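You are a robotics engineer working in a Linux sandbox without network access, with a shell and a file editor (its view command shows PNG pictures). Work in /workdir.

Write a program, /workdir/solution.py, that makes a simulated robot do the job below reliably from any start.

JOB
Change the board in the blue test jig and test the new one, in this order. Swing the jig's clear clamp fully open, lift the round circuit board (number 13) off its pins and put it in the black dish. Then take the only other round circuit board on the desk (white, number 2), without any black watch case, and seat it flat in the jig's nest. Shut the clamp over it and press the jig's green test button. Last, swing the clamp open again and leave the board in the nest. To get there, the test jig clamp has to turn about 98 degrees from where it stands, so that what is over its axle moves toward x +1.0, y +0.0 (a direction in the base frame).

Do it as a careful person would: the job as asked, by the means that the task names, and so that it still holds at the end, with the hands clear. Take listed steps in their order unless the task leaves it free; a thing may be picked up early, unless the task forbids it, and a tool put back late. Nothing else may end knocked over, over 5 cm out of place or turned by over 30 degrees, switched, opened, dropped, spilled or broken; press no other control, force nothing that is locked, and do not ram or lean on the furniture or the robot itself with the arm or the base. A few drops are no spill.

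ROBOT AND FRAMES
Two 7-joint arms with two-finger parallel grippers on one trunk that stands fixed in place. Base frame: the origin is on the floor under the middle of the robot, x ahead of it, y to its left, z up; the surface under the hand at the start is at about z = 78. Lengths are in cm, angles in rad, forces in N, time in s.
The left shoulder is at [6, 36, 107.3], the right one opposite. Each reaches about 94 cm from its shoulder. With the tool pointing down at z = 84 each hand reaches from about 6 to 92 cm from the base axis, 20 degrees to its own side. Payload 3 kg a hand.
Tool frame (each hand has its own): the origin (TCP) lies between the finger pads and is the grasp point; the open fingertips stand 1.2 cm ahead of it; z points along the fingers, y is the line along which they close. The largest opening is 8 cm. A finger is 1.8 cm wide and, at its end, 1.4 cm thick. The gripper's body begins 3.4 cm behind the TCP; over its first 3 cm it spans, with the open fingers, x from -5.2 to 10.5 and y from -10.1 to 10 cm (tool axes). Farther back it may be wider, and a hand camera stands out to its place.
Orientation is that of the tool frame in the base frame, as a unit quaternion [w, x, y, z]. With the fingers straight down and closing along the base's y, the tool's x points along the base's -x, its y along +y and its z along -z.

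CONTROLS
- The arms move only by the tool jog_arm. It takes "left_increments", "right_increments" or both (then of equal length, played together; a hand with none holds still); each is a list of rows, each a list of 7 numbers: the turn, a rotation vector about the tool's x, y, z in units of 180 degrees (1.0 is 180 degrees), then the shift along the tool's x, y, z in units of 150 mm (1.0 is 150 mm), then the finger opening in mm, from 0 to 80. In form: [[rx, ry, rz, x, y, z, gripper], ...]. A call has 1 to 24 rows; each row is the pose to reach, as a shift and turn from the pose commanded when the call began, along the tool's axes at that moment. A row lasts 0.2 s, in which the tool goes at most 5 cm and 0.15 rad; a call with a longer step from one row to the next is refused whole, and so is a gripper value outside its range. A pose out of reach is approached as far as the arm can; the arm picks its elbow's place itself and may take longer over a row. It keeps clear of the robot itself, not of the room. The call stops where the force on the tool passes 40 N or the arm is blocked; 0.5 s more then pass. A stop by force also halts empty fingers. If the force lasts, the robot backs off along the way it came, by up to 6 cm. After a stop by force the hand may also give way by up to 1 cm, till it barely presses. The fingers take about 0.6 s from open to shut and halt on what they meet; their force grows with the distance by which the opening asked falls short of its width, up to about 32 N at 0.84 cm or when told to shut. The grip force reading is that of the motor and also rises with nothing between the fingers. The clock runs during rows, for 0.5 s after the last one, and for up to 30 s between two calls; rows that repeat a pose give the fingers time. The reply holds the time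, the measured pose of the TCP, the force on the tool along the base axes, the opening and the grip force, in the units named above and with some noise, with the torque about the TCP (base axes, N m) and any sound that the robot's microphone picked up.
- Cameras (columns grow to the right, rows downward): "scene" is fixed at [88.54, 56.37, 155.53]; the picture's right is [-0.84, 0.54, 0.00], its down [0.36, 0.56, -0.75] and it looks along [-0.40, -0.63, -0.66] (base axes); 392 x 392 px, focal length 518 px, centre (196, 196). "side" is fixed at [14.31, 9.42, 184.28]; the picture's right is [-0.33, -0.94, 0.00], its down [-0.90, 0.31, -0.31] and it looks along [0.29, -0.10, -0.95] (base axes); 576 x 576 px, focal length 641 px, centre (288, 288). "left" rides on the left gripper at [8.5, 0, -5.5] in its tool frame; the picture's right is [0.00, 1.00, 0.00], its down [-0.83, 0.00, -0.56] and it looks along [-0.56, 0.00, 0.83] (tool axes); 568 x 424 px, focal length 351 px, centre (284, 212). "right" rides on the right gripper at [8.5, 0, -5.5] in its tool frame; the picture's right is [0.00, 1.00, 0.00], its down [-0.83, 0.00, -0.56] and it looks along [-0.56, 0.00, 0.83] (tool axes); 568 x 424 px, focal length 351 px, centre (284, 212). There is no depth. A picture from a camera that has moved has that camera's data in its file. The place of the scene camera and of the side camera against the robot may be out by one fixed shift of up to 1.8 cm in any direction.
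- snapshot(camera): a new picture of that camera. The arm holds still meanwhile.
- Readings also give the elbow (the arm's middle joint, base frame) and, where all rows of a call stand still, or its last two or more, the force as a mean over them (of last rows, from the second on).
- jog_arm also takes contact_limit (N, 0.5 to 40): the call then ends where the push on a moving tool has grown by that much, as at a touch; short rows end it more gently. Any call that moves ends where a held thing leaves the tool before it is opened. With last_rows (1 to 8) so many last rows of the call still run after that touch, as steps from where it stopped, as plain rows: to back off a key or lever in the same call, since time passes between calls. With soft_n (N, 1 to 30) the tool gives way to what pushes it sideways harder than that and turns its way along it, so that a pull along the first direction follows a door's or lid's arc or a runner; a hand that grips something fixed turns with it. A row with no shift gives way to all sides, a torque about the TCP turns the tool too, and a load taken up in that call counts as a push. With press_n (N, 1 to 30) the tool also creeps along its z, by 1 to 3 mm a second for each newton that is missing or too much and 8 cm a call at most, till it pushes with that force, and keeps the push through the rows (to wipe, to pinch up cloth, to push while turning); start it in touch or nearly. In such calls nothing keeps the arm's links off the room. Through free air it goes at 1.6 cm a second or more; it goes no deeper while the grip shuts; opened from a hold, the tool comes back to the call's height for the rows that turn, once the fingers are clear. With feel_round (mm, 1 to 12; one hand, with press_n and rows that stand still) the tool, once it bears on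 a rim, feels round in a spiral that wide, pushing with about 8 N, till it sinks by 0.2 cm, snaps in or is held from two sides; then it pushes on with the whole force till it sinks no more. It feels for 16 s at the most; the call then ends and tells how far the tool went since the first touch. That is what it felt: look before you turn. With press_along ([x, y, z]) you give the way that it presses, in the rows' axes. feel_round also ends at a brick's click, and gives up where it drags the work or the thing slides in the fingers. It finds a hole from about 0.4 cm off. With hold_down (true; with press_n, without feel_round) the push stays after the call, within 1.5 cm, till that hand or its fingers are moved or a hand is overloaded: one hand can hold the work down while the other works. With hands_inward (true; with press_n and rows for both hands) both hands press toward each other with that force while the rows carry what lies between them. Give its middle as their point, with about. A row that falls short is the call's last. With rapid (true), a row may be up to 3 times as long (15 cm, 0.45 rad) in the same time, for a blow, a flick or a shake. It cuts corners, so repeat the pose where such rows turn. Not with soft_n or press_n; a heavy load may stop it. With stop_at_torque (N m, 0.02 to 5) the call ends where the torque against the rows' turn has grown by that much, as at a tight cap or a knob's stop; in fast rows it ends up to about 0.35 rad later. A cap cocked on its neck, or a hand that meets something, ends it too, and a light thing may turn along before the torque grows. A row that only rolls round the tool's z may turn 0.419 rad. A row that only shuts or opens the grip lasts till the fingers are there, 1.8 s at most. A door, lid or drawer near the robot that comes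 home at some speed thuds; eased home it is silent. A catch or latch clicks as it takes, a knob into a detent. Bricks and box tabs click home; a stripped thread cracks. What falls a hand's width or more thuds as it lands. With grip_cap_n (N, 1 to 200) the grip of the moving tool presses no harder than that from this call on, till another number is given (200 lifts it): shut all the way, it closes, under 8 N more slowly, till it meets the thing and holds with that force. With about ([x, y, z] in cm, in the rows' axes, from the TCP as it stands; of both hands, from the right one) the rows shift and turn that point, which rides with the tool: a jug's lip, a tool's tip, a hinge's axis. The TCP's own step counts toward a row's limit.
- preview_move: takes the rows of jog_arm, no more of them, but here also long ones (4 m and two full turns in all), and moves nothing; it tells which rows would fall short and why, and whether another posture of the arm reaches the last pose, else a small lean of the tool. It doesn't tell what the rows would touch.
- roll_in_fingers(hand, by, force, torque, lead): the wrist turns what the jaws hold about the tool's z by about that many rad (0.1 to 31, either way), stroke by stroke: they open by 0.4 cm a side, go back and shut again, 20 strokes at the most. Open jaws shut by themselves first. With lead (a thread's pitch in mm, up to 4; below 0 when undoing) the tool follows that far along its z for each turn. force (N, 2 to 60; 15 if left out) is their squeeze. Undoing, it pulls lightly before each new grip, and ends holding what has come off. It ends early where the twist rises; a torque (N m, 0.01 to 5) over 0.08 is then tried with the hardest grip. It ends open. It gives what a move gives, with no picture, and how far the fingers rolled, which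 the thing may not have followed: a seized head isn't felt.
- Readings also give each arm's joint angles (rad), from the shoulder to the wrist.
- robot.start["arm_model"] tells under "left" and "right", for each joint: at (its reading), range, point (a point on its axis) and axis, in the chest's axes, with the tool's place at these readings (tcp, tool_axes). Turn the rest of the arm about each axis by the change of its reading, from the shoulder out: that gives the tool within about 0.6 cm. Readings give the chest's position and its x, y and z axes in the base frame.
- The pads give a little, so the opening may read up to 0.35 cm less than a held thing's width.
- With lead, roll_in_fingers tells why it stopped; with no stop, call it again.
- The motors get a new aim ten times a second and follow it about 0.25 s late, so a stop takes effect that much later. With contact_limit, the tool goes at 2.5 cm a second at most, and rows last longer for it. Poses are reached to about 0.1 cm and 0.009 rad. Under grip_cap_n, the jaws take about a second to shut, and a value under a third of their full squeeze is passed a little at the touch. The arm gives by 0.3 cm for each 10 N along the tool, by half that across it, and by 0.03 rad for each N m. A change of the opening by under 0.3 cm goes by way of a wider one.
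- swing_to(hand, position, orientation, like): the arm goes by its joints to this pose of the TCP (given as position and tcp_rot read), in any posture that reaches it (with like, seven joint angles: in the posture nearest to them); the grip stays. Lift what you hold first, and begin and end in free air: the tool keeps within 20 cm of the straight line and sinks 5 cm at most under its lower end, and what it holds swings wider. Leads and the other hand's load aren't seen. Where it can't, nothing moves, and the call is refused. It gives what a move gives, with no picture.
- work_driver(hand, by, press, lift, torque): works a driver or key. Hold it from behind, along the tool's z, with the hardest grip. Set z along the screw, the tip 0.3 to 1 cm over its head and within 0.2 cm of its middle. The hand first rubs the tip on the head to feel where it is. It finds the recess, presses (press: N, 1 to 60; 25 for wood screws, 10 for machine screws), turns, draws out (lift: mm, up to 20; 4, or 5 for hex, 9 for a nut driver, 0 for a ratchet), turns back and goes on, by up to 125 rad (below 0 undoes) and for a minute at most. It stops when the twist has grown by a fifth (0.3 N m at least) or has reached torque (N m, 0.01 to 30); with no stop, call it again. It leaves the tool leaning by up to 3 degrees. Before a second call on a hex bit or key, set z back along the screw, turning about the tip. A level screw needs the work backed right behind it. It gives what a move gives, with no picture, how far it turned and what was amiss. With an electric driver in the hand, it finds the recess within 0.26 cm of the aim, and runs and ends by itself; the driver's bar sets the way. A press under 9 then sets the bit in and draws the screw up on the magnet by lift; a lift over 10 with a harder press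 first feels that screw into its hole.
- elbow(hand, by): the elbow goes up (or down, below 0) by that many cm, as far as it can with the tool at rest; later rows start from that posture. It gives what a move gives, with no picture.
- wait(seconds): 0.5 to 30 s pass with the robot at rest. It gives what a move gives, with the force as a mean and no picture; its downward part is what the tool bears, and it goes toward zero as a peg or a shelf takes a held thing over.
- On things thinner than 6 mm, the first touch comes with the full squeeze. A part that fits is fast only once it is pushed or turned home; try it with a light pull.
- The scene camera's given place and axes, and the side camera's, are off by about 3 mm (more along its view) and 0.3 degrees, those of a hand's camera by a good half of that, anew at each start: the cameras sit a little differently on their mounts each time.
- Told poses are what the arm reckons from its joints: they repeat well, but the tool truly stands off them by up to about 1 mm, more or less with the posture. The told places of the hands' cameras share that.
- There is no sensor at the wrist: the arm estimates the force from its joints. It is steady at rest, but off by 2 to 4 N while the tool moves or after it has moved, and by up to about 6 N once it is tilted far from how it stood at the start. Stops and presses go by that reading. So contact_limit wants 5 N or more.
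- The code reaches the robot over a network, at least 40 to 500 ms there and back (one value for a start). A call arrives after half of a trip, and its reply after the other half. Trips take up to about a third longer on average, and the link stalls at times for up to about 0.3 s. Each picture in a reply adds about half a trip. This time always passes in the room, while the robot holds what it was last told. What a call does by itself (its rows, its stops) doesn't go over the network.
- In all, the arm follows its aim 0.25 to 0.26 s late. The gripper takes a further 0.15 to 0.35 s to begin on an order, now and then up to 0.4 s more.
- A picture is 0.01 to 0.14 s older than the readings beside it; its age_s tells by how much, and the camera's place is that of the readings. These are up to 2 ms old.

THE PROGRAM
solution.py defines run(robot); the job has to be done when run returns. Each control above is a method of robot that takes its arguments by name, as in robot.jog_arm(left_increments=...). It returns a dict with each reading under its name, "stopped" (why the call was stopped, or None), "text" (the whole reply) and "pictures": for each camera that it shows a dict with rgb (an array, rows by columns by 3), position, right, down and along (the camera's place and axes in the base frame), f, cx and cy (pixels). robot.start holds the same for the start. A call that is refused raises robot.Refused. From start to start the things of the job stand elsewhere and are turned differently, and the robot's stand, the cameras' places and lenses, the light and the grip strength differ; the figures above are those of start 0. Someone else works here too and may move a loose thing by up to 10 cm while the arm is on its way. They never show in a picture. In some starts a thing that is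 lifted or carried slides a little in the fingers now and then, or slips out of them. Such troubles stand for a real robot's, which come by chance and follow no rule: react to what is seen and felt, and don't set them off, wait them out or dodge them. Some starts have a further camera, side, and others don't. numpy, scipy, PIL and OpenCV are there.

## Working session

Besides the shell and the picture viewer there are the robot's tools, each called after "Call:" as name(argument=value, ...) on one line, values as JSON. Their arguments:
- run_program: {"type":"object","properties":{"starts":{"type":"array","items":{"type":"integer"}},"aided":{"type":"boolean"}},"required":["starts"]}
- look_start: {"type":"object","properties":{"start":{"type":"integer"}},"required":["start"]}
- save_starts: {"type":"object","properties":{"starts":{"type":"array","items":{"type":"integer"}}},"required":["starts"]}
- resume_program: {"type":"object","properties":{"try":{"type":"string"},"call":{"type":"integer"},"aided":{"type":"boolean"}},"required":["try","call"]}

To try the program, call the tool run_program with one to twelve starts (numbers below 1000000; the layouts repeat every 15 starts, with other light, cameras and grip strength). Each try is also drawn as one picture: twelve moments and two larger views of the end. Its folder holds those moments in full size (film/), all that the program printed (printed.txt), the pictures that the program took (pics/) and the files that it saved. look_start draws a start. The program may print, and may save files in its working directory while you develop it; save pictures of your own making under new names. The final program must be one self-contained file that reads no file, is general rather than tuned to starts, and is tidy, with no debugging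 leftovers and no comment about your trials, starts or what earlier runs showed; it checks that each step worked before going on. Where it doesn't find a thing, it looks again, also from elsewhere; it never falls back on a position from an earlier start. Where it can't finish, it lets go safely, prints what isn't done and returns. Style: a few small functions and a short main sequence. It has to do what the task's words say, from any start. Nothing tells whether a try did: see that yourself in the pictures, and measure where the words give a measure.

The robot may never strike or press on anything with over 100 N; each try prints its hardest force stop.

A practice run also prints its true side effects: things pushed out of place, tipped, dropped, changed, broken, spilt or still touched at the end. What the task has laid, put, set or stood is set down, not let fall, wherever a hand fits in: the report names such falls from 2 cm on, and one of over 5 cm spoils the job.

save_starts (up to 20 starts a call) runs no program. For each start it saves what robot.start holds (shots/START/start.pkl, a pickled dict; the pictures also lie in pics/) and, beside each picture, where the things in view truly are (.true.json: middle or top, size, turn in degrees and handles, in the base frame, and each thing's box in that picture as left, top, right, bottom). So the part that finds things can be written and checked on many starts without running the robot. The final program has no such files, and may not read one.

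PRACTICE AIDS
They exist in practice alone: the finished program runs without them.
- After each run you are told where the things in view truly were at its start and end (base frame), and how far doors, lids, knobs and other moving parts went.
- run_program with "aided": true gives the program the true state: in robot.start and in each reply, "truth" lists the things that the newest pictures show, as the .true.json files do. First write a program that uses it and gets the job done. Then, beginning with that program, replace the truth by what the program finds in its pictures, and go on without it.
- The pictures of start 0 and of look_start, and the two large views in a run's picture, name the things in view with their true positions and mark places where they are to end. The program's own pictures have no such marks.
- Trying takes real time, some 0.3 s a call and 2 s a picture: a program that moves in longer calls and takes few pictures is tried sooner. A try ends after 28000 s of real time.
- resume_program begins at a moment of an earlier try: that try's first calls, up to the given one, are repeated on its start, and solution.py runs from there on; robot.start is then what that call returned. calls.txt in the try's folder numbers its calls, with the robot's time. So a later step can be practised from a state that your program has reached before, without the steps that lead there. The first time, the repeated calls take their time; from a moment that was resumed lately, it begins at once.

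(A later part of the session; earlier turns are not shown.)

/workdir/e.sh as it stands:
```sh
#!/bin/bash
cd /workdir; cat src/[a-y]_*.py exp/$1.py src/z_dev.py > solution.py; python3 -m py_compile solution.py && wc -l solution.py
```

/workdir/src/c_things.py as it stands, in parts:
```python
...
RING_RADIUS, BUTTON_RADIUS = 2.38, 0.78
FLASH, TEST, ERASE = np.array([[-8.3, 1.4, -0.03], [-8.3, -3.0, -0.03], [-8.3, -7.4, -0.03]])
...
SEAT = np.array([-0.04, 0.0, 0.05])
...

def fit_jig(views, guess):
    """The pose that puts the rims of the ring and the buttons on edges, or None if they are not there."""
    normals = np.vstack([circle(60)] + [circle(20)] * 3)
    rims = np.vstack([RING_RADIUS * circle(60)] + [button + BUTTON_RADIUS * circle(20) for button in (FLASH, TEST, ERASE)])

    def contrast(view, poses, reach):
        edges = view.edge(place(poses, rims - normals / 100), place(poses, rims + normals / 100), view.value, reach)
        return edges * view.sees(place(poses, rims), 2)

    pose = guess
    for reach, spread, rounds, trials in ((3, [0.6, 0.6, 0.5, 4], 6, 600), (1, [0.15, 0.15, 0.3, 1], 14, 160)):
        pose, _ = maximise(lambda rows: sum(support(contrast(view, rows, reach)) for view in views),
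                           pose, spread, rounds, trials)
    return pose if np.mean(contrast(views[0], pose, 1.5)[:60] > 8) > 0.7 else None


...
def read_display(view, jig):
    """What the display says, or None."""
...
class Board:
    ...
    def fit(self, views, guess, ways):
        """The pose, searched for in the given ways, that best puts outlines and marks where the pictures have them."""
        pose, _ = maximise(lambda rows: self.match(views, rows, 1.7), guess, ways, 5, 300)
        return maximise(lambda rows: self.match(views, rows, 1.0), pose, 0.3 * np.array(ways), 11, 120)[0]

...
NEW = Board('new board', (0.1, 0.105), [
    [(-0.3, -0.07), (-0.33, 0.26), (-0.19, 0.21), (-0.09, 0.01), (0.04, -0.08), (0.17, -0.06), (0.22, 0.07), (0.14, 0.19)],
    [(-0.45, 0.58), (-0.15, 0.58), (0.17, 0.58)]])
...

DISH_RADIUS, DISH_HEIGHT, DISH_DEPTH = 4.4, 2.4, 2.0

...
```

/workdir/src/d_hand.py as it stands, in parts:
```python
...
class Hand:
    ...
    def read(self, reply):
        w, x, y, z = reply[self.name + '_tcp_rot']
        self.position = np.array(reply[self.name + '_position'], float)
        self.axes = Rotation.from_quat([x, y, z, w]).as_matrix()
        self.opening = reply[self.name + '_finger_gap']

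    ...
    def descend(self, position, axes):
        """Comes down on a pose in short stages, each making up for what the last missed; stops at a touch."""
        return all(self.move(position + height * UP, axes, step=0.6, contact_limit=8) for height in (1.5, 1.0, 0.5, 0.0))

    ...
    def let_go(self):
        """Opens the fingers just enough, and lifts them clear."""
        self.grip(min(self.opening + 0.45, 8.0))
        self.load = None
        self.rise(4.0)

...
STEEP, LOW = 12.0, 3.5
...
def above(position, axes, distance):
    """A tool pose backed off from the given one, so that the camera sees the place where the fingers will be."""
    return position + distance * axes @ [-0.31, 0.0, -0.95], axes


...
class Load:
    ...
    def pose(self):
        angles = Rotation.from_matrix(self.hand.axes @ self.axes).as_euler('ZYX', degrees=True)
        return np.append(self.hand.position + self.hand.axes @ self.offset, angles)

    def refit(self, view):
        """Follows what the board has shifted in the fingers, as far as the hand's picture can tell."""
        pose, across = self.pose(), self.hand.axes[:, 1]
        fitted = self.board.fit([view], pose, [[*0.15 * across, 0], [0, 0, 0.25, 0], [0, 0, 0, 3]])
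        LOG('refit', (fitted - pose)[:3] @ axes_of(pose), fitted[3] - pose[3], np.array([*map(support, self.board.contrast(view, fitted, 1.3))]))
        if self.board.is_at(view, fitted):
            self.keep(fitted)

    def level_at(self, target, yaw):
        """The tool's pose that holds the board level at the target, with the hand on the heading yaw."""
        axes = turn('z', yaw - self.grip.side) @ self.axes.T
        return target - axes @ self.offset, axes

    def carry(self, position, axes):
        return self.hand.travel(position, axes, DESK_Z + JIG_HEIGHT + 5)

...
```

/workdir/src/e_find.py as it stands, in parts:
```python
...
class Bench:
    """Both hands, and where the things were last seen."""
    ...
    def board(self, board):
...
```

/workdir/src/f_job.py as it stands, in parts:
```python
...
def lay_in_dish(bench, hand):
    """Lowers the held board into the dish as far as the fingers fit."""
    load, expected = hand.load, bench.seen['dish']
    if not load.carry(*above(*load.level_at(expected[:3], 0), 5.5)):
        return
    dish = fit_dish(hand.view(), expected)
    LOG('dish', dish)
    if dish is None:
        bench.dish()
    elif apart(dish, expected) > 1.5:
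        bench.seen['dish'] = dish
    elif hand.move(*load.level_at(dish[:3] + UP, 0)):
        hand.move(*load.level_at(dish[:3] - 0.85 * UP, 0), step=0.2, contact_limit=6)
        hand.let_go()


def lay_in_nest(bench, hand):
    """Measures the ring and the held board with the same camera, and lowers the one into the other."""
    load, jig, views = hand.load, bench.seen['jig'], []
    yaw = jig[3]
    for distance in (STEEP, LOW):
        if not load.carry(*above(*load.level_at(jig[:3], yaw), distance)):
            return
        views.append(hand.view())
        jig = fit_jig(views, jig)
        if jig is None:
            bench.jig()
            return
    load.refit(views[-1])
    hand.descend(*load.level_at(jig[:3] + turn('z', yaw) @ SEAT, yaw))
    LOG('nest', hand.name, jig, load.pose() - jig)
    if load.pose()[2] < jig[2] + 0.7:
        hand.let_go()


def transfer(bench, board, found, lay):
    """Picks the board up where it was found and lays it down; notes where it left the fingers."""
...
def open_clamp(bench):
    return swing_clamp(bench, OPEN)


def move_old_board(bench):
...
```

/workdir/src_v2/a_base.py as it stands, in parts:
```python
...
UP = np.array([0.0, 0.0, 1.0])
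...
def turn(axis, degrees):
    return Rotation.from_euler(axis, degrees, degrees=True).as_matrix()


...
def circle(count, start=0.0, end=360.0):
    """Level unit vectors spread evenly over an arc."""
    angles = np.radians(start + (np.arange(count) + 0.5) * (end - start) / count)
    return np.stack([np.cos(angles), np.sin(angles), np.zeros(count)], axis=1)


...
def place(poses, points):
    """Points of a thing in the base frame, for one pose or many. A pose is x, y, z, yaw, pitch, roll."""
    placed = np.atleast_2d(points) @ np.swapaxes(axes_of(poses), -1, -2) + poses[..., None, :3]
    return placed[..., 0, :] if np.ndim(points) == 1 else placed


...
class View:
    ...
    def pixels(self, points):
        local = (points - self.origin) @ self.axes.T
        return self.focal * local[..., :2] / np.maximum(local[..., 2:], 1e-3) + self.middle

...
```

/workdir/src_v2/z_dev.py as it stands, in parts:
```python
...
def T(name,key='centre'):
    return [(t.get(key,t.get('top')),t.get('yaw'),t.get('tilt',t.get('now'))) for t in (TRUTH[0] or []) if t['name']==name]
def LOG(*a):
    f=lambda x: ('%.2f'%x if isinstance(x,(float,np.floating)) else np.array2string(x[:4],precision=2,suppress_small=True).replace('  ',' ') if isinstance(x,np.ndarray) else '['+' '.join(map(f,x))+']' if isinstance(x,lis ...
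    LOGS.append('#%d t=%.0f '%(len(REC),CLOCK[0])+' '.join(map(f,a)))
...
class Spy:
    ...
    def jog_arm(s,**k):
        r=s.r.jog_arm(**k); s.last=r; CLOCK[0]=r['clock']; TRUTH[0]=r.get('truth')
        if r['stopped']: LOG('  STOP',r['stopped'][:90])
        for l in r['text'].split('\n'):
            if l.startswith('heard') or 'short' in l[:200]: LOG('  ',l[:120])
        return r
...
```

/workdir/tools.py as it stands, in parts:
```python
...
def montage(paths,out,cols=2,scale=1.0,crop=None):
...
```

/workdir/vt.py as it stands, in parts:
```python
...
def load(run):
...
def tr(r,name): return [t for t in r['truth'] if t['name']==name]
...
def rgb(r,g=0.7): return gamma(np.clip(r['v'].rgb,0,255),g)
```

```bash
cd /workdir && awk '$2>66 && $2<88' runs/023_start3/calls.txt | tr '\n' ';'; echo; awk '$2>140 && $2<150' runs/023_start7/calls.txt | tr '\n' ';'; cat > t8.py <<'E'
from vt import *
ims=[]
for run,i in (('023_start3',10),('023_start6',10),('023_start6',12),('023_start5',10)):
    R=load(run); r=R[i]; v=r['v']; d=tr(r,'parts dish')[0]; print(r['tag'],d)
    c=np.r_[d['centre'][:2],80.4]; im=rgb(r).copy()
    for q in v.pixels(c+4.4*circle(40)): cv2.circle(im,(int(q[0]),int(q[1])),1,(0,255,0),-1)
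    ims.append(im)
montage(ims,'o.png',cols=2)
E
python3 t8.py
```

```text
39 70.1 s jog_arm;40 70.3 s snapshot;41 73.8 s jog_arm;42 76.9 s jog_arm;43 77.9 s jog_arm;44 79.5 s jog_arm;45 81.5 s jog_arm;46 86.0 s jog_arm;47 86.1 s snapshot;48 87.7 s jog_arm;49 87.8 s snapshot;
77 142.2 s jog_arm;78 143.1 s jog_arm;79 143.2 s snapshot;80 145.6 s jog_arm;81 145.6 s snapshot;82 147.8 s jog_arm;83 149.0 s jog_arm;lay_in_dish<transfer<move_old_board {'name': 'parts dish', 'centre': [40.5, 25.8, 79.2], 'size': [8.9, 8.7, 2.4], 'yaw': -58.0, 'tilt': 0, 'foot_top_z': [78.0, 80.4]}
lay_in_dish<transfer<move_old_board {'name': 'parts dish', 'centre': [28.3, 1.9, 79.2], 'size': [8.9, 8.7, 2.4], 'yaw': -88.0, 'tilt': 0, 'foot_top_z': [78.0, 80.4]}
lay_in_dish<transfer<move_old_board {'name': 'parts dish', 'centre': [28.3, 1.9, 79.2], 'size': [8.9, 8.7, 2.4], 'yaw': -88.0, 'tilt': 0, 'foot_top_z': [78.0, 80.4]}
lay_in_dish<transfer<move_old_board {'name': 'parts dish', 'centre': [32.1, -3.7, 79.2], 'size': [8.9, 8.7, 2.4], 'yaw': 106.0, 'tilt': 0, 'foot_top_z': [78.0, 80.4]}
```

View /workdir/o.png

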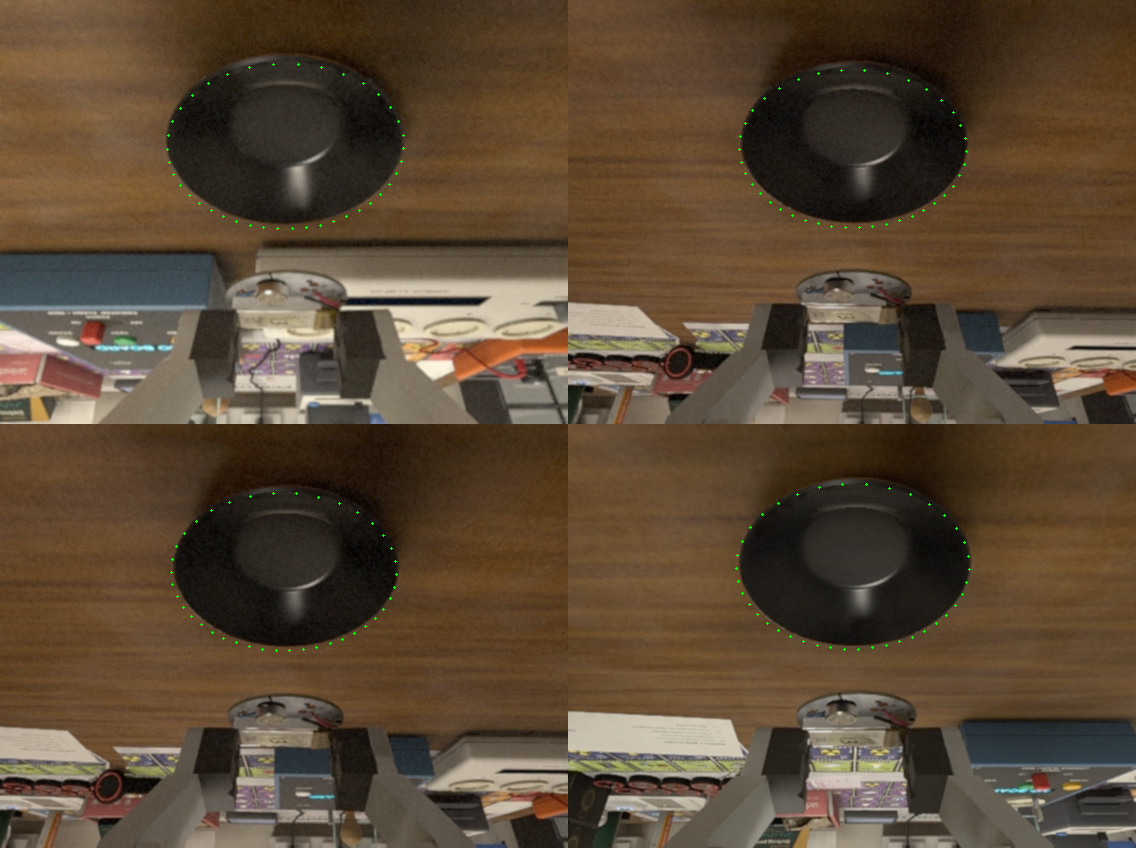

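```bash
cd /workdir && python3 - <<'E'
s=open('src/c_things.py').read()
s=s.replace("DISH_RADIUS, DISH_HEIGHT, DISH_DEPTH = 4.4, 2.4, 2.0","DISH_RADIUS, DISH_HEIGHT = 4.4, 2.0")
s=s.replace('''def fit_jig(views, guess):
    """The pose that puts the rims of the ring and the buttons on edges, or None if they are not there."""
    normals = np.vstack([circle(60)] + [circle(20)] * 3)
    rims = np.vstack([RING_RADIUS * circle(60)] + [button + BUTTON_RADIUS * circle(20) for button in (FLASH, TEST, ERASE)])
''','''def fit_jig(views, guess, buttons=(FLASH, TEST, ERASE)):
    """The pose that puts the rims of the ring and the buttons on edges, or None; without buttons the yaw is kept."""
    normals = np.vstack([circle(60)] + [circle(20)] * len(buttons))
    rims = np.vstack([RING_RADIUS * circle(60)] + [button + BUTTON_RADIUS * circle(20) for button in buttons])
''')
s=s.replace('''                           pose, spread, rounds, trials)
    return pose if''','''                           pose, spread if buttons else spread[:3], rounds, trials)
    return pose if''')
open('src/c_things.py','w').write(s)
s=open('src/f_job.py').read()
s=s.replace("dish[:3] - 0.85 * UP","dish[:3] - 0.1 * UP")
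s=s.replace('''    yaw = jig[3]
    for distance in (STEEP, LOW):
        if not load.carry(*above(*load.level_at(jig[:3], yaw), distance)):
            return
        views.append(hand.view())
        jig = fit_jig(views, jig)
''','''    for distance in (STEEP, LOW):
        if not load.carry(*above(*load.level_at(jig[:3], jig[3]), distance)):
            return
        views.append(hand.view())
        jig = fit_jig(views, jig, buttons=())
''').replace("load.level_at(jig[:3] + turn('z', yaw) @ SEAT, yaw)","load.level_at(place(jig, SEAT), jig[3])")
open('src/f_job.py','w').write(s)
E
cat > exp/seat.py <<'E'

MODE=[None]
def lay_in_nest(bench, hand):
    load, jig, views = hand.load, bench.seen['jig'], []
    for distance in (STEEP, LOW):
        if not load.carry(*above(*load.level_at(jig[:3], jig[3]), distance)):
            return
        views.append(hand.view())
        jig = fit_jig(views, jig, buttons=())
        if jig is None:
            bench.jig()
            return
    load.refit(views[-1])
    radius, press, err = MODE[0]
    hand.descend(*load.level_at(place(jig, SEAT) + np.array([*err, 0.4]), jig[3]))
    before = load.pose() - jig
    r = bench.robot.jog_arm(**{hand.name + '_increments': [[0, 0, 0, 0, 0, 0, 0]] * 3}, press_n=press, feel_round=radius, press_along=(-UP @ hand.axes).tolist())
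    hand.read(r)
    LOG('nest', hand.name, before[:3], (load.pose() - jig)[:3], np.array(r[hand.name+'_contact_force']), r["text"].split("first touch:")[-1][:22].strip(), T('circuit board')[-1:])
    hand.let_go()


def run(robot):
    bench = Bench(robot)
    open_clamp(bench)
    move_old_board(bench)
    for m in [(1, 5, (0, 0)), (2, 5, (0, 0)), (1, 5, (0.06, 0)), (2, 5, (0, 0.06)), (1, 5, (0, -0.06)), (2, 5, (-0.06, 0)), (1, 5, (0.05, 0.05)), (2, 5, (0.08, -0.05)), (1, 5, (-0.06, 0)), (2, 5, (0, -0.06))]:
        MODE[0] = m
        transfer(bench, NEW, bench.board(NEW), lay_in_nest)
        jig, _, view = bench.jig()
        LOG('RESULT', m, read_display(view, jig), T('circuit board')[-1:], (NEW.fit([view], np.append(jig[:3] + 0.1 * UP, bench.seen[NEW.name][3:]), [0.3, 0.3, 0, 5]) - jig)[:2])
E
./e.sh seat
```

```text
914 solution.py
```

Call:
run_program(starts=[3,7], aided=true)

```text
start 3: the program ran to its end; ended at 710 s after 362 calls; force stops 0; side effects: none; picture: runs/024_start3/film.png
truly, at the start (base frame, cm): test jig clamp middle [66.7, 16.5, 83.7], turned to 0.0 degrees (shut 0.0, open 100.0); circuit board middle [66.7, 16.5, 82.5], turned -90.0 degrees; parts dish middle [40.5, 25.8, 79.2], turned -58.0 degrees; circuit board middle [74.6, -15.7, 79.5], turned -90.0 degrees; test jig nest top [66.7, 16.5, 82.0], turned -90.0 degrees; test jig test button middle [58.4, 13.5, 82.1], slid to -0.0 (shut 0.0, open 0.2); wristwatch middle [67.1, -15.2, 80.2], turned -90.0 degrees; build list middle [56.0, -25.7, 78.0], its own corners [[51.8, -14.5, 78.0], [48.9, -35.3, 78.0], [60.3, -36.9, 78.0], [63.2, -16.1, 78.0]], 100% lying open; first part of the stud strap middle [68.2, -11.7, 79.6], turned to -0.3 degrees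 (shut -40.0, open 40.0); first part of the holed strap middle [69.4, -17.8, 79.6], turned to 0.3 degrees (shut -40.0, open 40.0); second part of the stud strap middle [70.2, -10.5, 79.1], turned to -0.1 degrees (shut -40.0, open 40.0); test jig erase button middle [58.4, 9.1, 82.1], slid to -0.0 (shut 0.0, open 0.2); charger power switch middle [53.7, 44.9, 81.7], slid to 0.0 (shut 0.0, open 1.2); charger middle [56.5, 36.5, 79.7], turned -90.0 degrees; test jig flash button middle [58.4, 17.9, 82.1], slid to -0.0 (shut 0.0, open 0.2); test jig power switch middle [54.5, 12.9, 82.7], slid to 1.2 (shut 0.0, open 1.2)
truly, at the end (base frame, cm): test jig clamp middle [71.1, 16.5, 87.1], turned to 100.0 degrees (shut 0.0, open 100.0); circuit board middle [40.0, 26.0, 78.8], turned -89.0 degrees; parts dish middle [40.5, 25.8, 79.2], turned -58.0 degrees; circuit board middle [66.7, 16.5, 82.5], turned -41.0 degrees; test jig nest top [66.7, 16.5, 82.0], turned -90.0 degrees; test jig test button middle [58.4, 13.5, 82.1], slid to -0.0 (shut 0.0, open 0.2); test jig flash button middle [58.4, 17.9, 82.1], slid to -0.0 (shut 0.0, open 0.2); test jig middle [61.5, 13.5, 80.9], turned -90.0 degrees; test jig erase button middle [58.4, 9.1, 82.1], slid to -0.0 (shut 0.0, open 0.2); test jig power switch middle [54.5, 12.9, 82.7], slid to 1.2 (shut 0.0, open 1.2); rubber stamp middle [78.5, 17.5, 81.9], turned -90.0 degrees; charger middle [56.5, 36.5, 79.7], turned -90.0 degrees; top gift box lid middle [73.2, -44.5, 94.5], turned to -0.0 degrees (shut 0.0, open 150.0); label printer print button middle [85.5, 29.9, 83.6], slid to -0.0 (shut 0.0, open 0.2); top gift box middle [73.4, -44.6, 91.8], turned -96.0 degrees; pill pouch middle [76.5, -6.8, 78.0], its own corners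 [[72.1, -2.1, 78.0], [73.0, -12.1, 78.0], [81.0, -11.4, 78.0], [80.1, -1.4, 78.0]], 100% lying open
truly, parts that move: test jig clamp turns from 0 (shut) to 100 (open) degrees: 0 at the start, 0 to 100 on the way, 100 at the end; test jig test button slides from 0 (shut) to 2 (open) mm: -0 at the start, -0 to -0 on the way, -0 at the end; first part of the stud strap turns from -40 (shut) to 40 (open) degrees: -0.3 at the start, -0.3 to -0.3 on the way, -0.3 at the end; first part of the holed strap turns from -40 (shut) to 40 (open) degrees: 0.3 at the start, 0.3 to 0.3 on the way, 0.3 at the end; second part of the stud strap turns from -40 (shut) to 40 (open) degrees: -0.1 at the start, -0.1 to -0.1 on the way, -0.1 at the end; test jig erase button slides from 0 (shut) to 2 (open) mm: -0 at the start, -0 to -0 on the way, -0 at the end; charger power switch slides from 0 (shut) to 12 (open) mm: 0 at the start, 0 to 0 on the way, 0 at the end; test jig flash button slides from 0 (shut) to 2 (open) mm: -0 at the start, -0 to -0 on the way, -0 at the end

start 7: the program ran to its end; ended at 623 s after 335 calls; force stops 0; side effects: none; picture: runs/024_start7/film.png
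truly, at the start (base frame, cm): test jig clamp middle [66.7, 11.5, 83.7], turned to 0.0 degrees (shut 0.0, open 100.0); circuit board middle [66.7, 11.5, 82.5], turned -90.0 degrees; parts dish middle [42.0, 19.2, 79.2], turned 65.0 degrees; circuit board middle [74.6, -20.7, 79.5], turned -90.0 degrees; test jig nest top [66.7, 11.5, 82.0], turned -90.0 degrees; test jig test button middle [58.4, 8.5, 82.1], slid to -0.0 (shut 0.0, open 0.2); charger power switch middle [53.7, 39.9, 81.7], slid to 0.0 (shut 0.0, open 1.2); charger middle [56.5, 31.5, 79.7], turned -90.0 degrees; wristwatch middle [67.1, -20.2, 80.2], turned -90.0 degrees; first part of the stud strap middle [68.2, -16.7, 79.6], turned to -0.3 degrees (shut -40.0, open 40.0); test jig flash button middle [58.4, 12.9, 82.1], slid to -0.0 (shut 0.0, open 0.2); first part of the holed strap middle [69.4, -22.8, 79.6], turned to 0.3 degrees (shut -40.0, open 40.0); test jig power switch middle [54.5, 7.9, 82.7], slid to 1.2 (shut 0.0, open 1.2); second part of the stud strap middle [70.2, -15.5, 79.1], turned to -0.1 degrees (shut -40.0, open 40.0); second part of the holed strap middle [71.4, -21.8, 79.2], turned to 0.4 degrees (shut -40.0, open 40.0); build list middle [56.0, -30.7, 78.0], its own corners [[51.8, -19.5, 78.0], [48.9, -40.3, 78.0], [60.3, -41.9, 78.0], [63.2, -21.1, 78.0]], 100% lying open
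truly, at the end (base frame, cm): test jig clamp middle [71.1, 11.5, 87.1], turned to 100.0 degrees (shut 0.0, open 100.0); circuit board middle [42.4, 19.1, 78.8], turned -90.0 degrees; parts dish middle [42.0, 19.2, 79.2], turned 65.0 degrees; circuit board middle [66.7, 11.5, 82.5], turned -40.0 degrees; test jig nest top [66.7, 11.5, 82.0], turned -90.0 degrees; test jig test button middle [58.4, 8.5, 82.1], slid to -0.0 (shut 0.0, open 0.2); test jig flash button middle [58.4, 12.9, 82.1], slid to -0.0 (shut 0.0, open 0.2); test jig middle [61.5, 8.5, 80.9], turned -90.0 degrees; test jig erase button middle [58.4, 4.1, 82.1], slid to -0.0 (shut 0.0, open 0.2); test jig power switch middle [54.5, 7.9, 82.7], slid to 1.2 (shut 0.0, open 1.2); rubber stamp middle [78.5, 12.5, 81.9], turned -90.0 degrees; charger middle [56.5, 31.5, 79.7], turned -90.0 degrees; label printer print button middle [85.5, 24.9, 83.6], slid to -0.0 (shut 0.0, open 0.2); build list middle [56.0, -30.7, 78.0], its own corners [[51.8, -19.5, 78.0], [48.9, -40.3, 78.0], [60.3, -41.9, 78.0], [63.2, -21.1, 78.0]], 100% lying open; pill pouch middle [76.5, -11.8, 78.0], its own corners [[72.1, -7.1, 78.0], [73.0, -17.1, 78.0], [81.0, -16.4, 78.0], [80.1, -6.4, 78.0]], 100% lying open; top gift box lid middle [73.2, -49.5, 94.5], turned to -0.0 degrees (shut 0.0, open 150.0)
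truly, parts that move: test jig clamp turns from 0 (shut) to 100 (open) degrees: 0 at the start, 0 to 100 on the way, 100 at the end; test jig test button slides from 0 (shut) to 2 (open) mm: -0 at the start, -0 to -0 on the way, -0 at the end; charger power switch slides from 0 (shut) to 12 (open) mm: 0 at the start, 0 to 0 on the way, 0 at the end; first part of the stud strap turns from -40 (shut) to 40 (open) degrees: -0.3 at the start, -0.3 to -0.3 on the way, -0.3 at the end; test jig flash button slides from 0 (shut) to 2 (open) mm: -0 at the start, -0 to -0 on the way, -0 at the end; first part of the holed strap turns from -40 (shut) to 40 (open) degrees: 0.3 at the start, 0.3 to 0.3 on the way, 0.3 at the end; test jig power switch slides from 0 (shut) to 12 (open) mm: 12 at the start, 12 to 12 on the way, 12 at the end; second part of the stud strap turns from -40 (shut) to 40 (open) degrees: -0.1 at the start, -0.1 to -0.1 on the way, -0.1 at the end
```

```bash
cd /workdir && for s in 3 7; do echo == $s; grep -E "RESULT|nest|dish|STOP|heard" runs/024_start$s/log.txt | cut -c1-170; done
```

```text
== 3
#7 t=40 find dish [ 39.8  25.4  80. -180. ] [ 40.49  25.85  80.  -180. ]
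#21 t=113 dish [ 40.57  25.76  80.  -180. ]
#22 t=128 find dish [ 40.49  25.85  80.  -180. ] [ 40.48  25.79  80.  -180. ]
#35 t=223 nest right [0.03 0.05 0.52] [-0.08 -0.06 -0.04] [-0.3 0.7 4.5] [-0.07, -0.13, -0.21] [([66.7, 16.5, 82.4], -41.0, 0)]
#36 t=239 RESULT (1, 5, (0, 0)) LID OPEN [([66.7, 16.5, 82.5], -40.0, 0)] [-0.03 -0.05]
#41 t=280   STOP stopped in row 3 (left hand): it sank and bears again, or is held from two sides; the comm
#41 t=280 nest left [-0.04 0.01 0.48] [-0.09 -0.05 0.08] [ 0.4 -1.  1.5] [-0.06, -0.02, -0.01] [([66.7, 16.5, 82.5], -40.0, 0)]
#42 t=286 RESULT (2, 5, (0, 0)) LID OPEN [([66.7, 16.5, 82.5], -40.0, 0)] [-0.  -0.02]
#47 t=338 nest left [-0.01 0.05 0.44] [-0.01 -0.02 -0.1 ] [ 2.2 -3.5 3.5] [-0.01, 0.02, -0.1]
#48 t=345 RESULT (1, 5, (0.06, 0)) LID OPEN [([66.7, 16.5, 82.5], -40.0, 0)] [-0.02 0. ]
#53 t=384   STOP stopped in row 3 (left hand): it sank and bears again, or is held from two sides; the comm
#53 t=384 nest left [-0.03 0.02 0.41] [ 0.02 -0.02 0.08] [ 0.9 -1.  1. ] [0.06, 0.01, -0.01]
#54 t=390 RESULT (2, 5, (0, 0.06)) LID OPEN [([66.7, 16.5, 82.5], -41.0, 0)] [-0.01 -0.02]
#59 t=442 nest left [-0.04 -0.05 0.41] [-0.07 0.04 -0.08] [ 0.4 -4.  6. ] [-0.02, 0.11, -0.24] [([66.7, 16.5, 82.4], -41.0, 0)]
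#60 t=450 RESULT (1, 5, (0, -0.06)) NO BOARD [([66.7, 16.5, 82.5], -41.0, 0)] [-0.01 0.02]
#65 t=490   STOP stopped in row 3 (left hand): it sank and bears again, or is held from two sides; the comm
#65 t=490 nest left [-0.09 0.04 0.47] [-0.1  0.02 0.08] [ 1.6 -2. -0.2] [-0.04, 0.01, -0.01] [([66.7, 16.5, 82.5], -40.0, 0)]
#66 t=496 RESULT (2, 5, (-0.06, 0)) LID OPEN [([66.7, 16.5, 82.5], -40.0, 0)] [-0.03 -0.02]
#71 t=548 nest left [0.01 0.03 0.49] [ 0.05 0.01 -0.07] [-0.8 1.4 5.5] [0.01, -0.01, -0.11] [([66.8, 16.5, 82.5], -41.0, 3)]
#72 t=554 RESULT (1, 5, (0.05, 0.05)) NO BOARD [([66.8, 16.5, 82.5], -41.0, 3)] [0.1 0.01]
#77 t=597   STOP stopped in row 3 (left hand): it sank and bears again, or is held from two sides; the comm
#77 t=597 nest left [ 0.07 -0.05 0.43] [-0.03 -0.02 0.01] [ 0.9 -0.5 1. ] [-0.07, 0.05, -0.19] [([66.7, 16.5, 82.5], -40.0, 0)]
#78 t=603 RESULT (2, 5, (0.08, -0.05)) LID OPEN [([66.7, 16.5, 82.5], -40.0, 0)] [ 0.01 -0.03]
#83 t=655 nest left [-0.05 -0.05 0.47] [-0.13 -0.01 -0.01] [ 3.5 -2.4 3.8] [-0.07, 0.06, -0.29] [([66.7, 16.5, 82.4], -41.0, 0)]
#84 t=661 RESULT (1, 5, (-0.06, 0)) LID OPEN [([66.7, 16.5, 82.5], -41.0, 0)] [-0.02 -0.01]
#89 t=704   STOP stopped in row 3 (left hand): it sank and bears again, or is held from two sides; the comm
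#89 t=704 nest left [-0.04 -0.08 0.5 ] [-0.01 0.06 -0.01] [ 1.7 -2.3 0.3] [0.01, 0.15, -0.03]
#90 t=710 RESULT (2, 5, (0, -0.06)) NO BOARD [([66.7, 16.5, 82.5], -41.0, 0)] [-0.04 0.02]
== 7
#7 t=38 find dish [ 43.  19.8  80. -180. ] [ 41.97  19.24  80.  -180. ]
#11 t=66 dish [ 42.13  19.17  80.  -180. ]
#12 t=77 find dish [ 41.97  19.24  80.  -180. ] [ 41.97  19.24  80.  -180. ]
#23 t=159   STOP stopped in row 3 (right hand): it sank and bears again, or is held from two sides; the com
#23 t=159 nest right [ 0.03 -0.03 0.45] [0.05 0.03 0.09] [-1.7 -0.4 0.8] [0.02, 0.05, -0.17]
#24 t=172 RESULT (1, 5, (0, 0)) NO BOARD [([66.9, 11.5, 82.5], -40.0, 2)] [0.09 0.04]
#29 t=211   STOP stopped in row 3 (left hand): it sank and bears again, or is held from two sides; the comm
#29 t=211 nest left [-0.  0.05 0.38] [-0.08 0.01 -0.05] [0.5 1.5 0. ] [-0.07, 0.02, -0.14] [([66.7, 11.5, 82.5], -41.0, 2)]
#30 t=217 RESULT (2, 5, (0, 0)) LID OPEN [([66.7, 11.5, 82.5], -41.0, 0)] [-0.03 -0.02]
#35 t=267 nest left [-0.05 0.02 0.51] [-0.08 0.02 0.04] [-0.1 -1.2 4.5] [-0.03, 0.04, -0.12] [([66.7, 11.5, 82.4], -43.0, 0)]
#36 t=274 RESULT (1, 5, (0.06, 0)) LID OPEN [([66.7, 11.5, 82.5], -43.0, 0)] [-0.01 0.01]
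#41 t=312   STOP stopped in row 3 (left hand): it sank and bears again, or is held from two sides; the comm
#41 t=312 nest left [-0.03 0.11 0.51] [-0.04 -0.02 0.07] [0.5 2.1 0. ] [0.0, -0.11, -0.13]
#42 t=318 RESULT (2, 5, (0, 0.06)) LID OPEN [([66.8, 11.5, 82.5], -41.0, 0)] [-0.  -0.02]
#47 t=369 nest left [-0.01 -0.05 0.46] [-0.01 -0.02 0.02] [-3.  0.8 7.4] [0.01, 0.01, -0.09]
#48 t=376 RESULT (1, 5, (0, -0.06)) LID OPEN [([66.8, 11.5, 82.5], -41.0, 0)] [ 0.  -0.02]
#53 t=413   STOP stopped in row 3 (left hand): it sank and bears again, or is held from two sides; the comm
#53 t=413 nest left [-0.15 -0.06 0.46] [-0.1 -0.04 0.09] [ 0.9 1.6 -0.4] [-0.01, 0.02, 0.03]
#54 t=419 RESULT (2, 5, (-0.06, 0)) LID OPEN [([66.7, 11.5, 82.5], -41.0, 0)] [-0.02 -0.02]
#59 t=463   STOP stopped in row 3 (left hand): it sank and bears again, or is held from two sides; the comm
#59 t=463 nest left [0.03 0.09 0.5 ] [0.03 0.18 0.06] [ 1.6 -0.4 0.7] [-0.02, 0.09, -0.12] [([66.8, 11.7, 82.6], -41.0, 3)]
#60 t=469 RESULT (1, 5, (0.05, 0.05)) NO BOARD [([66.8, 11.7, 82.6], -41.0, 1)] [0.05 0.16]
#65 t=518   STOP stopped in row 3 (left hand): it sank and bears again, or is held from two sides; the comm
#65 t=518 nest left [ 0.  -0.04 0.48] [-0.5  0.02 0. ] [2.4 1.2 1.6] [-0.51, 0.05, -0.25] [([66.3, 11.5, 82.6], -40.0, 5)]
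#66 t=523 RESULT (2, 5, (0.08, -0.05)) NO BOARD [([66.3, 11.5, 82.6], -40.0, 2)] [-0.43 -0. ]
#71 t=573 nest left [-0.14 0.01 0.52] [-0.06 -0.  0.06] [ 3.3 -0.8 4.7] [0.0, 0.01, -0.04]
#72 t=579 RESULT (1, 5, (-0.06, 0)) LID OPEN [([66.8, 11.5, 82.5], -41.0, 0)] [0.01 0.03]
#77 t=617   STOP stopped in row 3 (left hand): it sank and bears again, or is held from two sides; the comm
#77 t=617 nest left [-0.07 -0.05 0.46] [-0.06 0.01 0.05] [1.1 0.6 2.5] [-0.03, 0.04, 0.01]
#78 t=623 RESULT (2, 5, (0, -0.06)) LID OPEN [([66.7, 11.5, 82.5], -40.0, 0)] [ 0. -0.]
```

```bash
cd /workdir && cat b.sh e.sh && wc -l src/*.py && cat src/a_base.py src/b_vision.py
```

```text
#!/bin/bash
cd /workdir; if [ "$1" = final ]; then cat src/[a-y]_*.py | grep -v '^ *LOG(' > solution.py; else cat src/[a-z]_*.py > solution.py; fi; python3 -m py_compile solution.py && wc -l solution.py
#!/bin/bash
cd /workdir; cat src/[a-y]_*.py exp/$1.py src/z_dev.py > solution.py; python3 -m py_compile solution.py && wc -l solution.py
  130 src/a_base.py
   32 src/b_vision.py
  242 src/c_things.py
  182 src/d_hand.py
   82 src/e_find.py
  183 src/f_job.py
   32 src/z_dev.py
  883 total
"""Changes the circuit board in the test jig and tests the new one.

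Lengths are in cm and angles in degrees, in the robot's base frame unless a comment names another.
"""
import cv2
import numpy as np
from scipy.spatial.transform import Rotation

UP = np.array([0.0, 0.0, 1.0])
DOWN = np.diag([-1.0, 1.0, -1.0])
DESK_Z = 78.0
DESK_X, DESK_Y = (15.0, 100.0), (-65.0, 65.0)


def turn(axis, degrees):
    return Rotation.from_euler(axis, degrees, degrees=True).as_matrix()


def heading(degrees):
    return turn('z', degrees)[:, 0]


def wrap(degrees, period=360.0):
    return (degrees + period / 2) % period - period / 2


def apart(a, b):
    """The level distance between two points or poses."""
    return np.linalg.norm(a[:2] - b[:2])


def circle(count, start=0.0, end=360.0):
    """Level unit vectors spread evenly over an arc."""
    angles = np.radians(start + (np.arange(count) + 0.5) * (end - start) / count)
    return np.stack([np.cos(angles), np.sin(angles), np.zeros(count)], axis=1)


def axes_of(poses):
    return Rotation.from_euler('ZYX', poses[..., 3:], degrees=True).as_matrix()


def place(poses, points):
    """Points of a thing in the base frame, for one pose or many. A pose is x, y, z, yaw, pitch, roll."""
    placed = np.atleast_2d(points) @ np.swapaxes(axes_of(poses), -1, -2) + poses[..., None, :3]
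    return placed[..., 0, :] if np.ndim(points) == 1 else placed


def line(a, b, count):
    return np.linspace(a, b, 2 * count + 1)[1::2]


def desk_grid(z, step):
    x, y = np.meshgrid(np.arange(*DESK_X, step), np.arange(*DESK_Y, step))
    return np.stack([x, y, np.full_like(x, z)], axis=-1)


def peaks(scores):
    return scores >= cv2.dilate(scores, np.ones((5, 5)))


def support(contrast):
    """How well an outline is borne out along its whole length; a few strong edges count for little."""
    return np.sqrt(np.clip(contrast, 0, None)).mean(axis=-1)


def maximise(score, guess, spread, rounds=14, trials=160):
    """Cross-entropy search; score gives one number for each row of parameters.

    spread is the reach of each of the first parameters, or rows that tell the directions to search in."""
    rng = np.random.default_rng(0)
    ways = np.diag(spread) if np.ndim(spread) == 1 else np.array(spread)
    ways = np.pad(ways, ((0, 0), (0, len(guess) - ways.shape[1])))
    best, reach = np.array(guess, float), np.ones(len(ways))
    for _ in range(rounds):
        steps = reach * rng.uniform(-1, 1, (trials, len(ways)))
        steps[0] = 0
        scores = score(best + steps @ ways)
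        order = np.argsort(-scores)
        best = best + steps[order[0]] @ ways
        reach = np.clip(2 * steps[order[:8]].std(axis=0), 0.45 * reach, 0.9 * reach)
    return best, scores[order[0]]


class View:
    """A picture and its camera."""

    def __init__(self, picture, origin=None):
        self.rgb = cv2.GaussianBlur(np.asarray(picture['rgb'], np.float32), (0, 0), 0.6)
        self.grey = self.rgb.mean(axis=2)
        self.value = self.rgb.max(axis=2)
        red, green, blue = np.moveaxis(np.log(self.rgb + 15), 2, 0)
        white = blue >= np.quantile(blue, 0.93)
        self.light, self.yellow, self.green = (channel - np.median(channel[white]) for channel in (
            (red + green + blue) / 3, (red + green) / 2 - blue, green - red))
        self.axes = np.array([picture[name] for name in ('right', 'down', 'along')], float)
        self.axes /= np.linalg.norm(self.axes, axis=1, keepdims=True)
        self.origin = np.array(picture['position'] if origin is None else origin, float)
        self.focal = picture['f']
        self.middle = np.array([picture['cx'], picture['cy']]) - 0.5

    def pixels(self, points):
        local = (points - self.origin) @ self.axes.T
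        return self.focal * local[..., :2] / np.maximum(local[..., 2:], 1e-3) + self.middle

    def sees(self, points, margin=0):
        uv = self.pixels(points)
        return np.all((uv >= margin) & (uv <= np.array(self.grey.shape[::-1]) - 1 - margin), axis=-1)

    def at_pixels(self, uv, image=None):
        image = self.grey if image is None else image
        flat = uv.reshape(-1, uv.shape[-2], 2).astype(np.float32)
        values = cv2.remap(image, flat, None, cv2.INTER_LINEAR, borderMode=cv2.BORDER_REPLICATE)
        return values.reshape(uv.shape[:-1] + image.shape[2:])

    def at(self, points, image=None):
        return self.at_pixels(self.pixels(points), image)

    def edge(self, inner, outer, image=None, reach=1.0):
        """Contrast across edges: how much brighter it is a pixel toward inner than a pixel toward outer."""
        a, b = self.pixels(inner), self.pixels(outer)
        step = reach * (a - b) / (np.linalg.norm(a - b, axis=-1, keepdims=True) + 1e-9)
        return self.at_pixels((a + b) / 2 + step, image) - self.at_pixels((a + b) / 2 - step, image)

    def blobs(self, image, z, radius, count):
        """The places on level z where a spot of about this radius stands out most in the image."""
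        points = desk_grid(z, radius / 2.5)
        level = self.at(points, image)
        spots = cv2.GaussianBlur(level, (0, 0), 1.3) - cv2.GaussianBlur(level, (0, 0), 3.2)
        found = peaks(spots) & self.sees(points, 3)
        return points[found][np.argsort(-spots[found])[:count]]


# ---------------------------------------------------------------- hand cameras

CAMERA_PLACE = np.array([8.5, 0.0, -5.5])
CAMERA_AXES = np.array([[0.0, 1.0, 0.0], [-0.8269, 0.0, -0.5623], [-0.5623, 0.0, 0.8269]])


def camera_place(picture, opening):
    """Where a hand camera really sits in the tool's frame, from the edges of the open fingers' dark pads."""
    view = View(picture)
    share = np.linspace(0, 1, 16)[:, None]
    points, normals = [], []
    for side in (-1, 1):
        y = opening / 2
        for a, b, outward in (((0.88, y + 0.92, 0.9), (0.88, y + 0.932, -0.4), (0, 0.01, 0)),
                              ((0.65, y + 0.73, -0.639), (-0.65, y + 0.73, -0.639), (0, 0, -0.01))):
            points.append((np.array(a) * (1 - share) + np.array(b) * share) * [1, side, 1])
            normals.append(np.tile(np.array(outward) * [1, side, 1], (len(share), 1)))
    points = (np.vstack(points) - CAMERA_PLACE) @ CAMERA_AXES.T
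    normals = np.vstack(normals) @ CAMERA_AXES.T

    def score(shifts):
        local = points - shifts[:, None]
        contrast = view.edge(view.origin + (local + normals) @ view.axes, view.origin + (local - normals) @ view.axes,
                             reach=reach)
        return np.sqrt(np.clip(contrast, 0, None)).mean(axis=1)

    reach = 2.5
    shift, _ = maximise(score, np.zeros(3), [0.4, 0.4, 0.6], rounds=5, trials=3000)
    reach = 1.0
    return CAMERA_PLACE + maximise(score, shift, [0.08, 0.08, 0.2])[0] @ CAMERA_AXES
```

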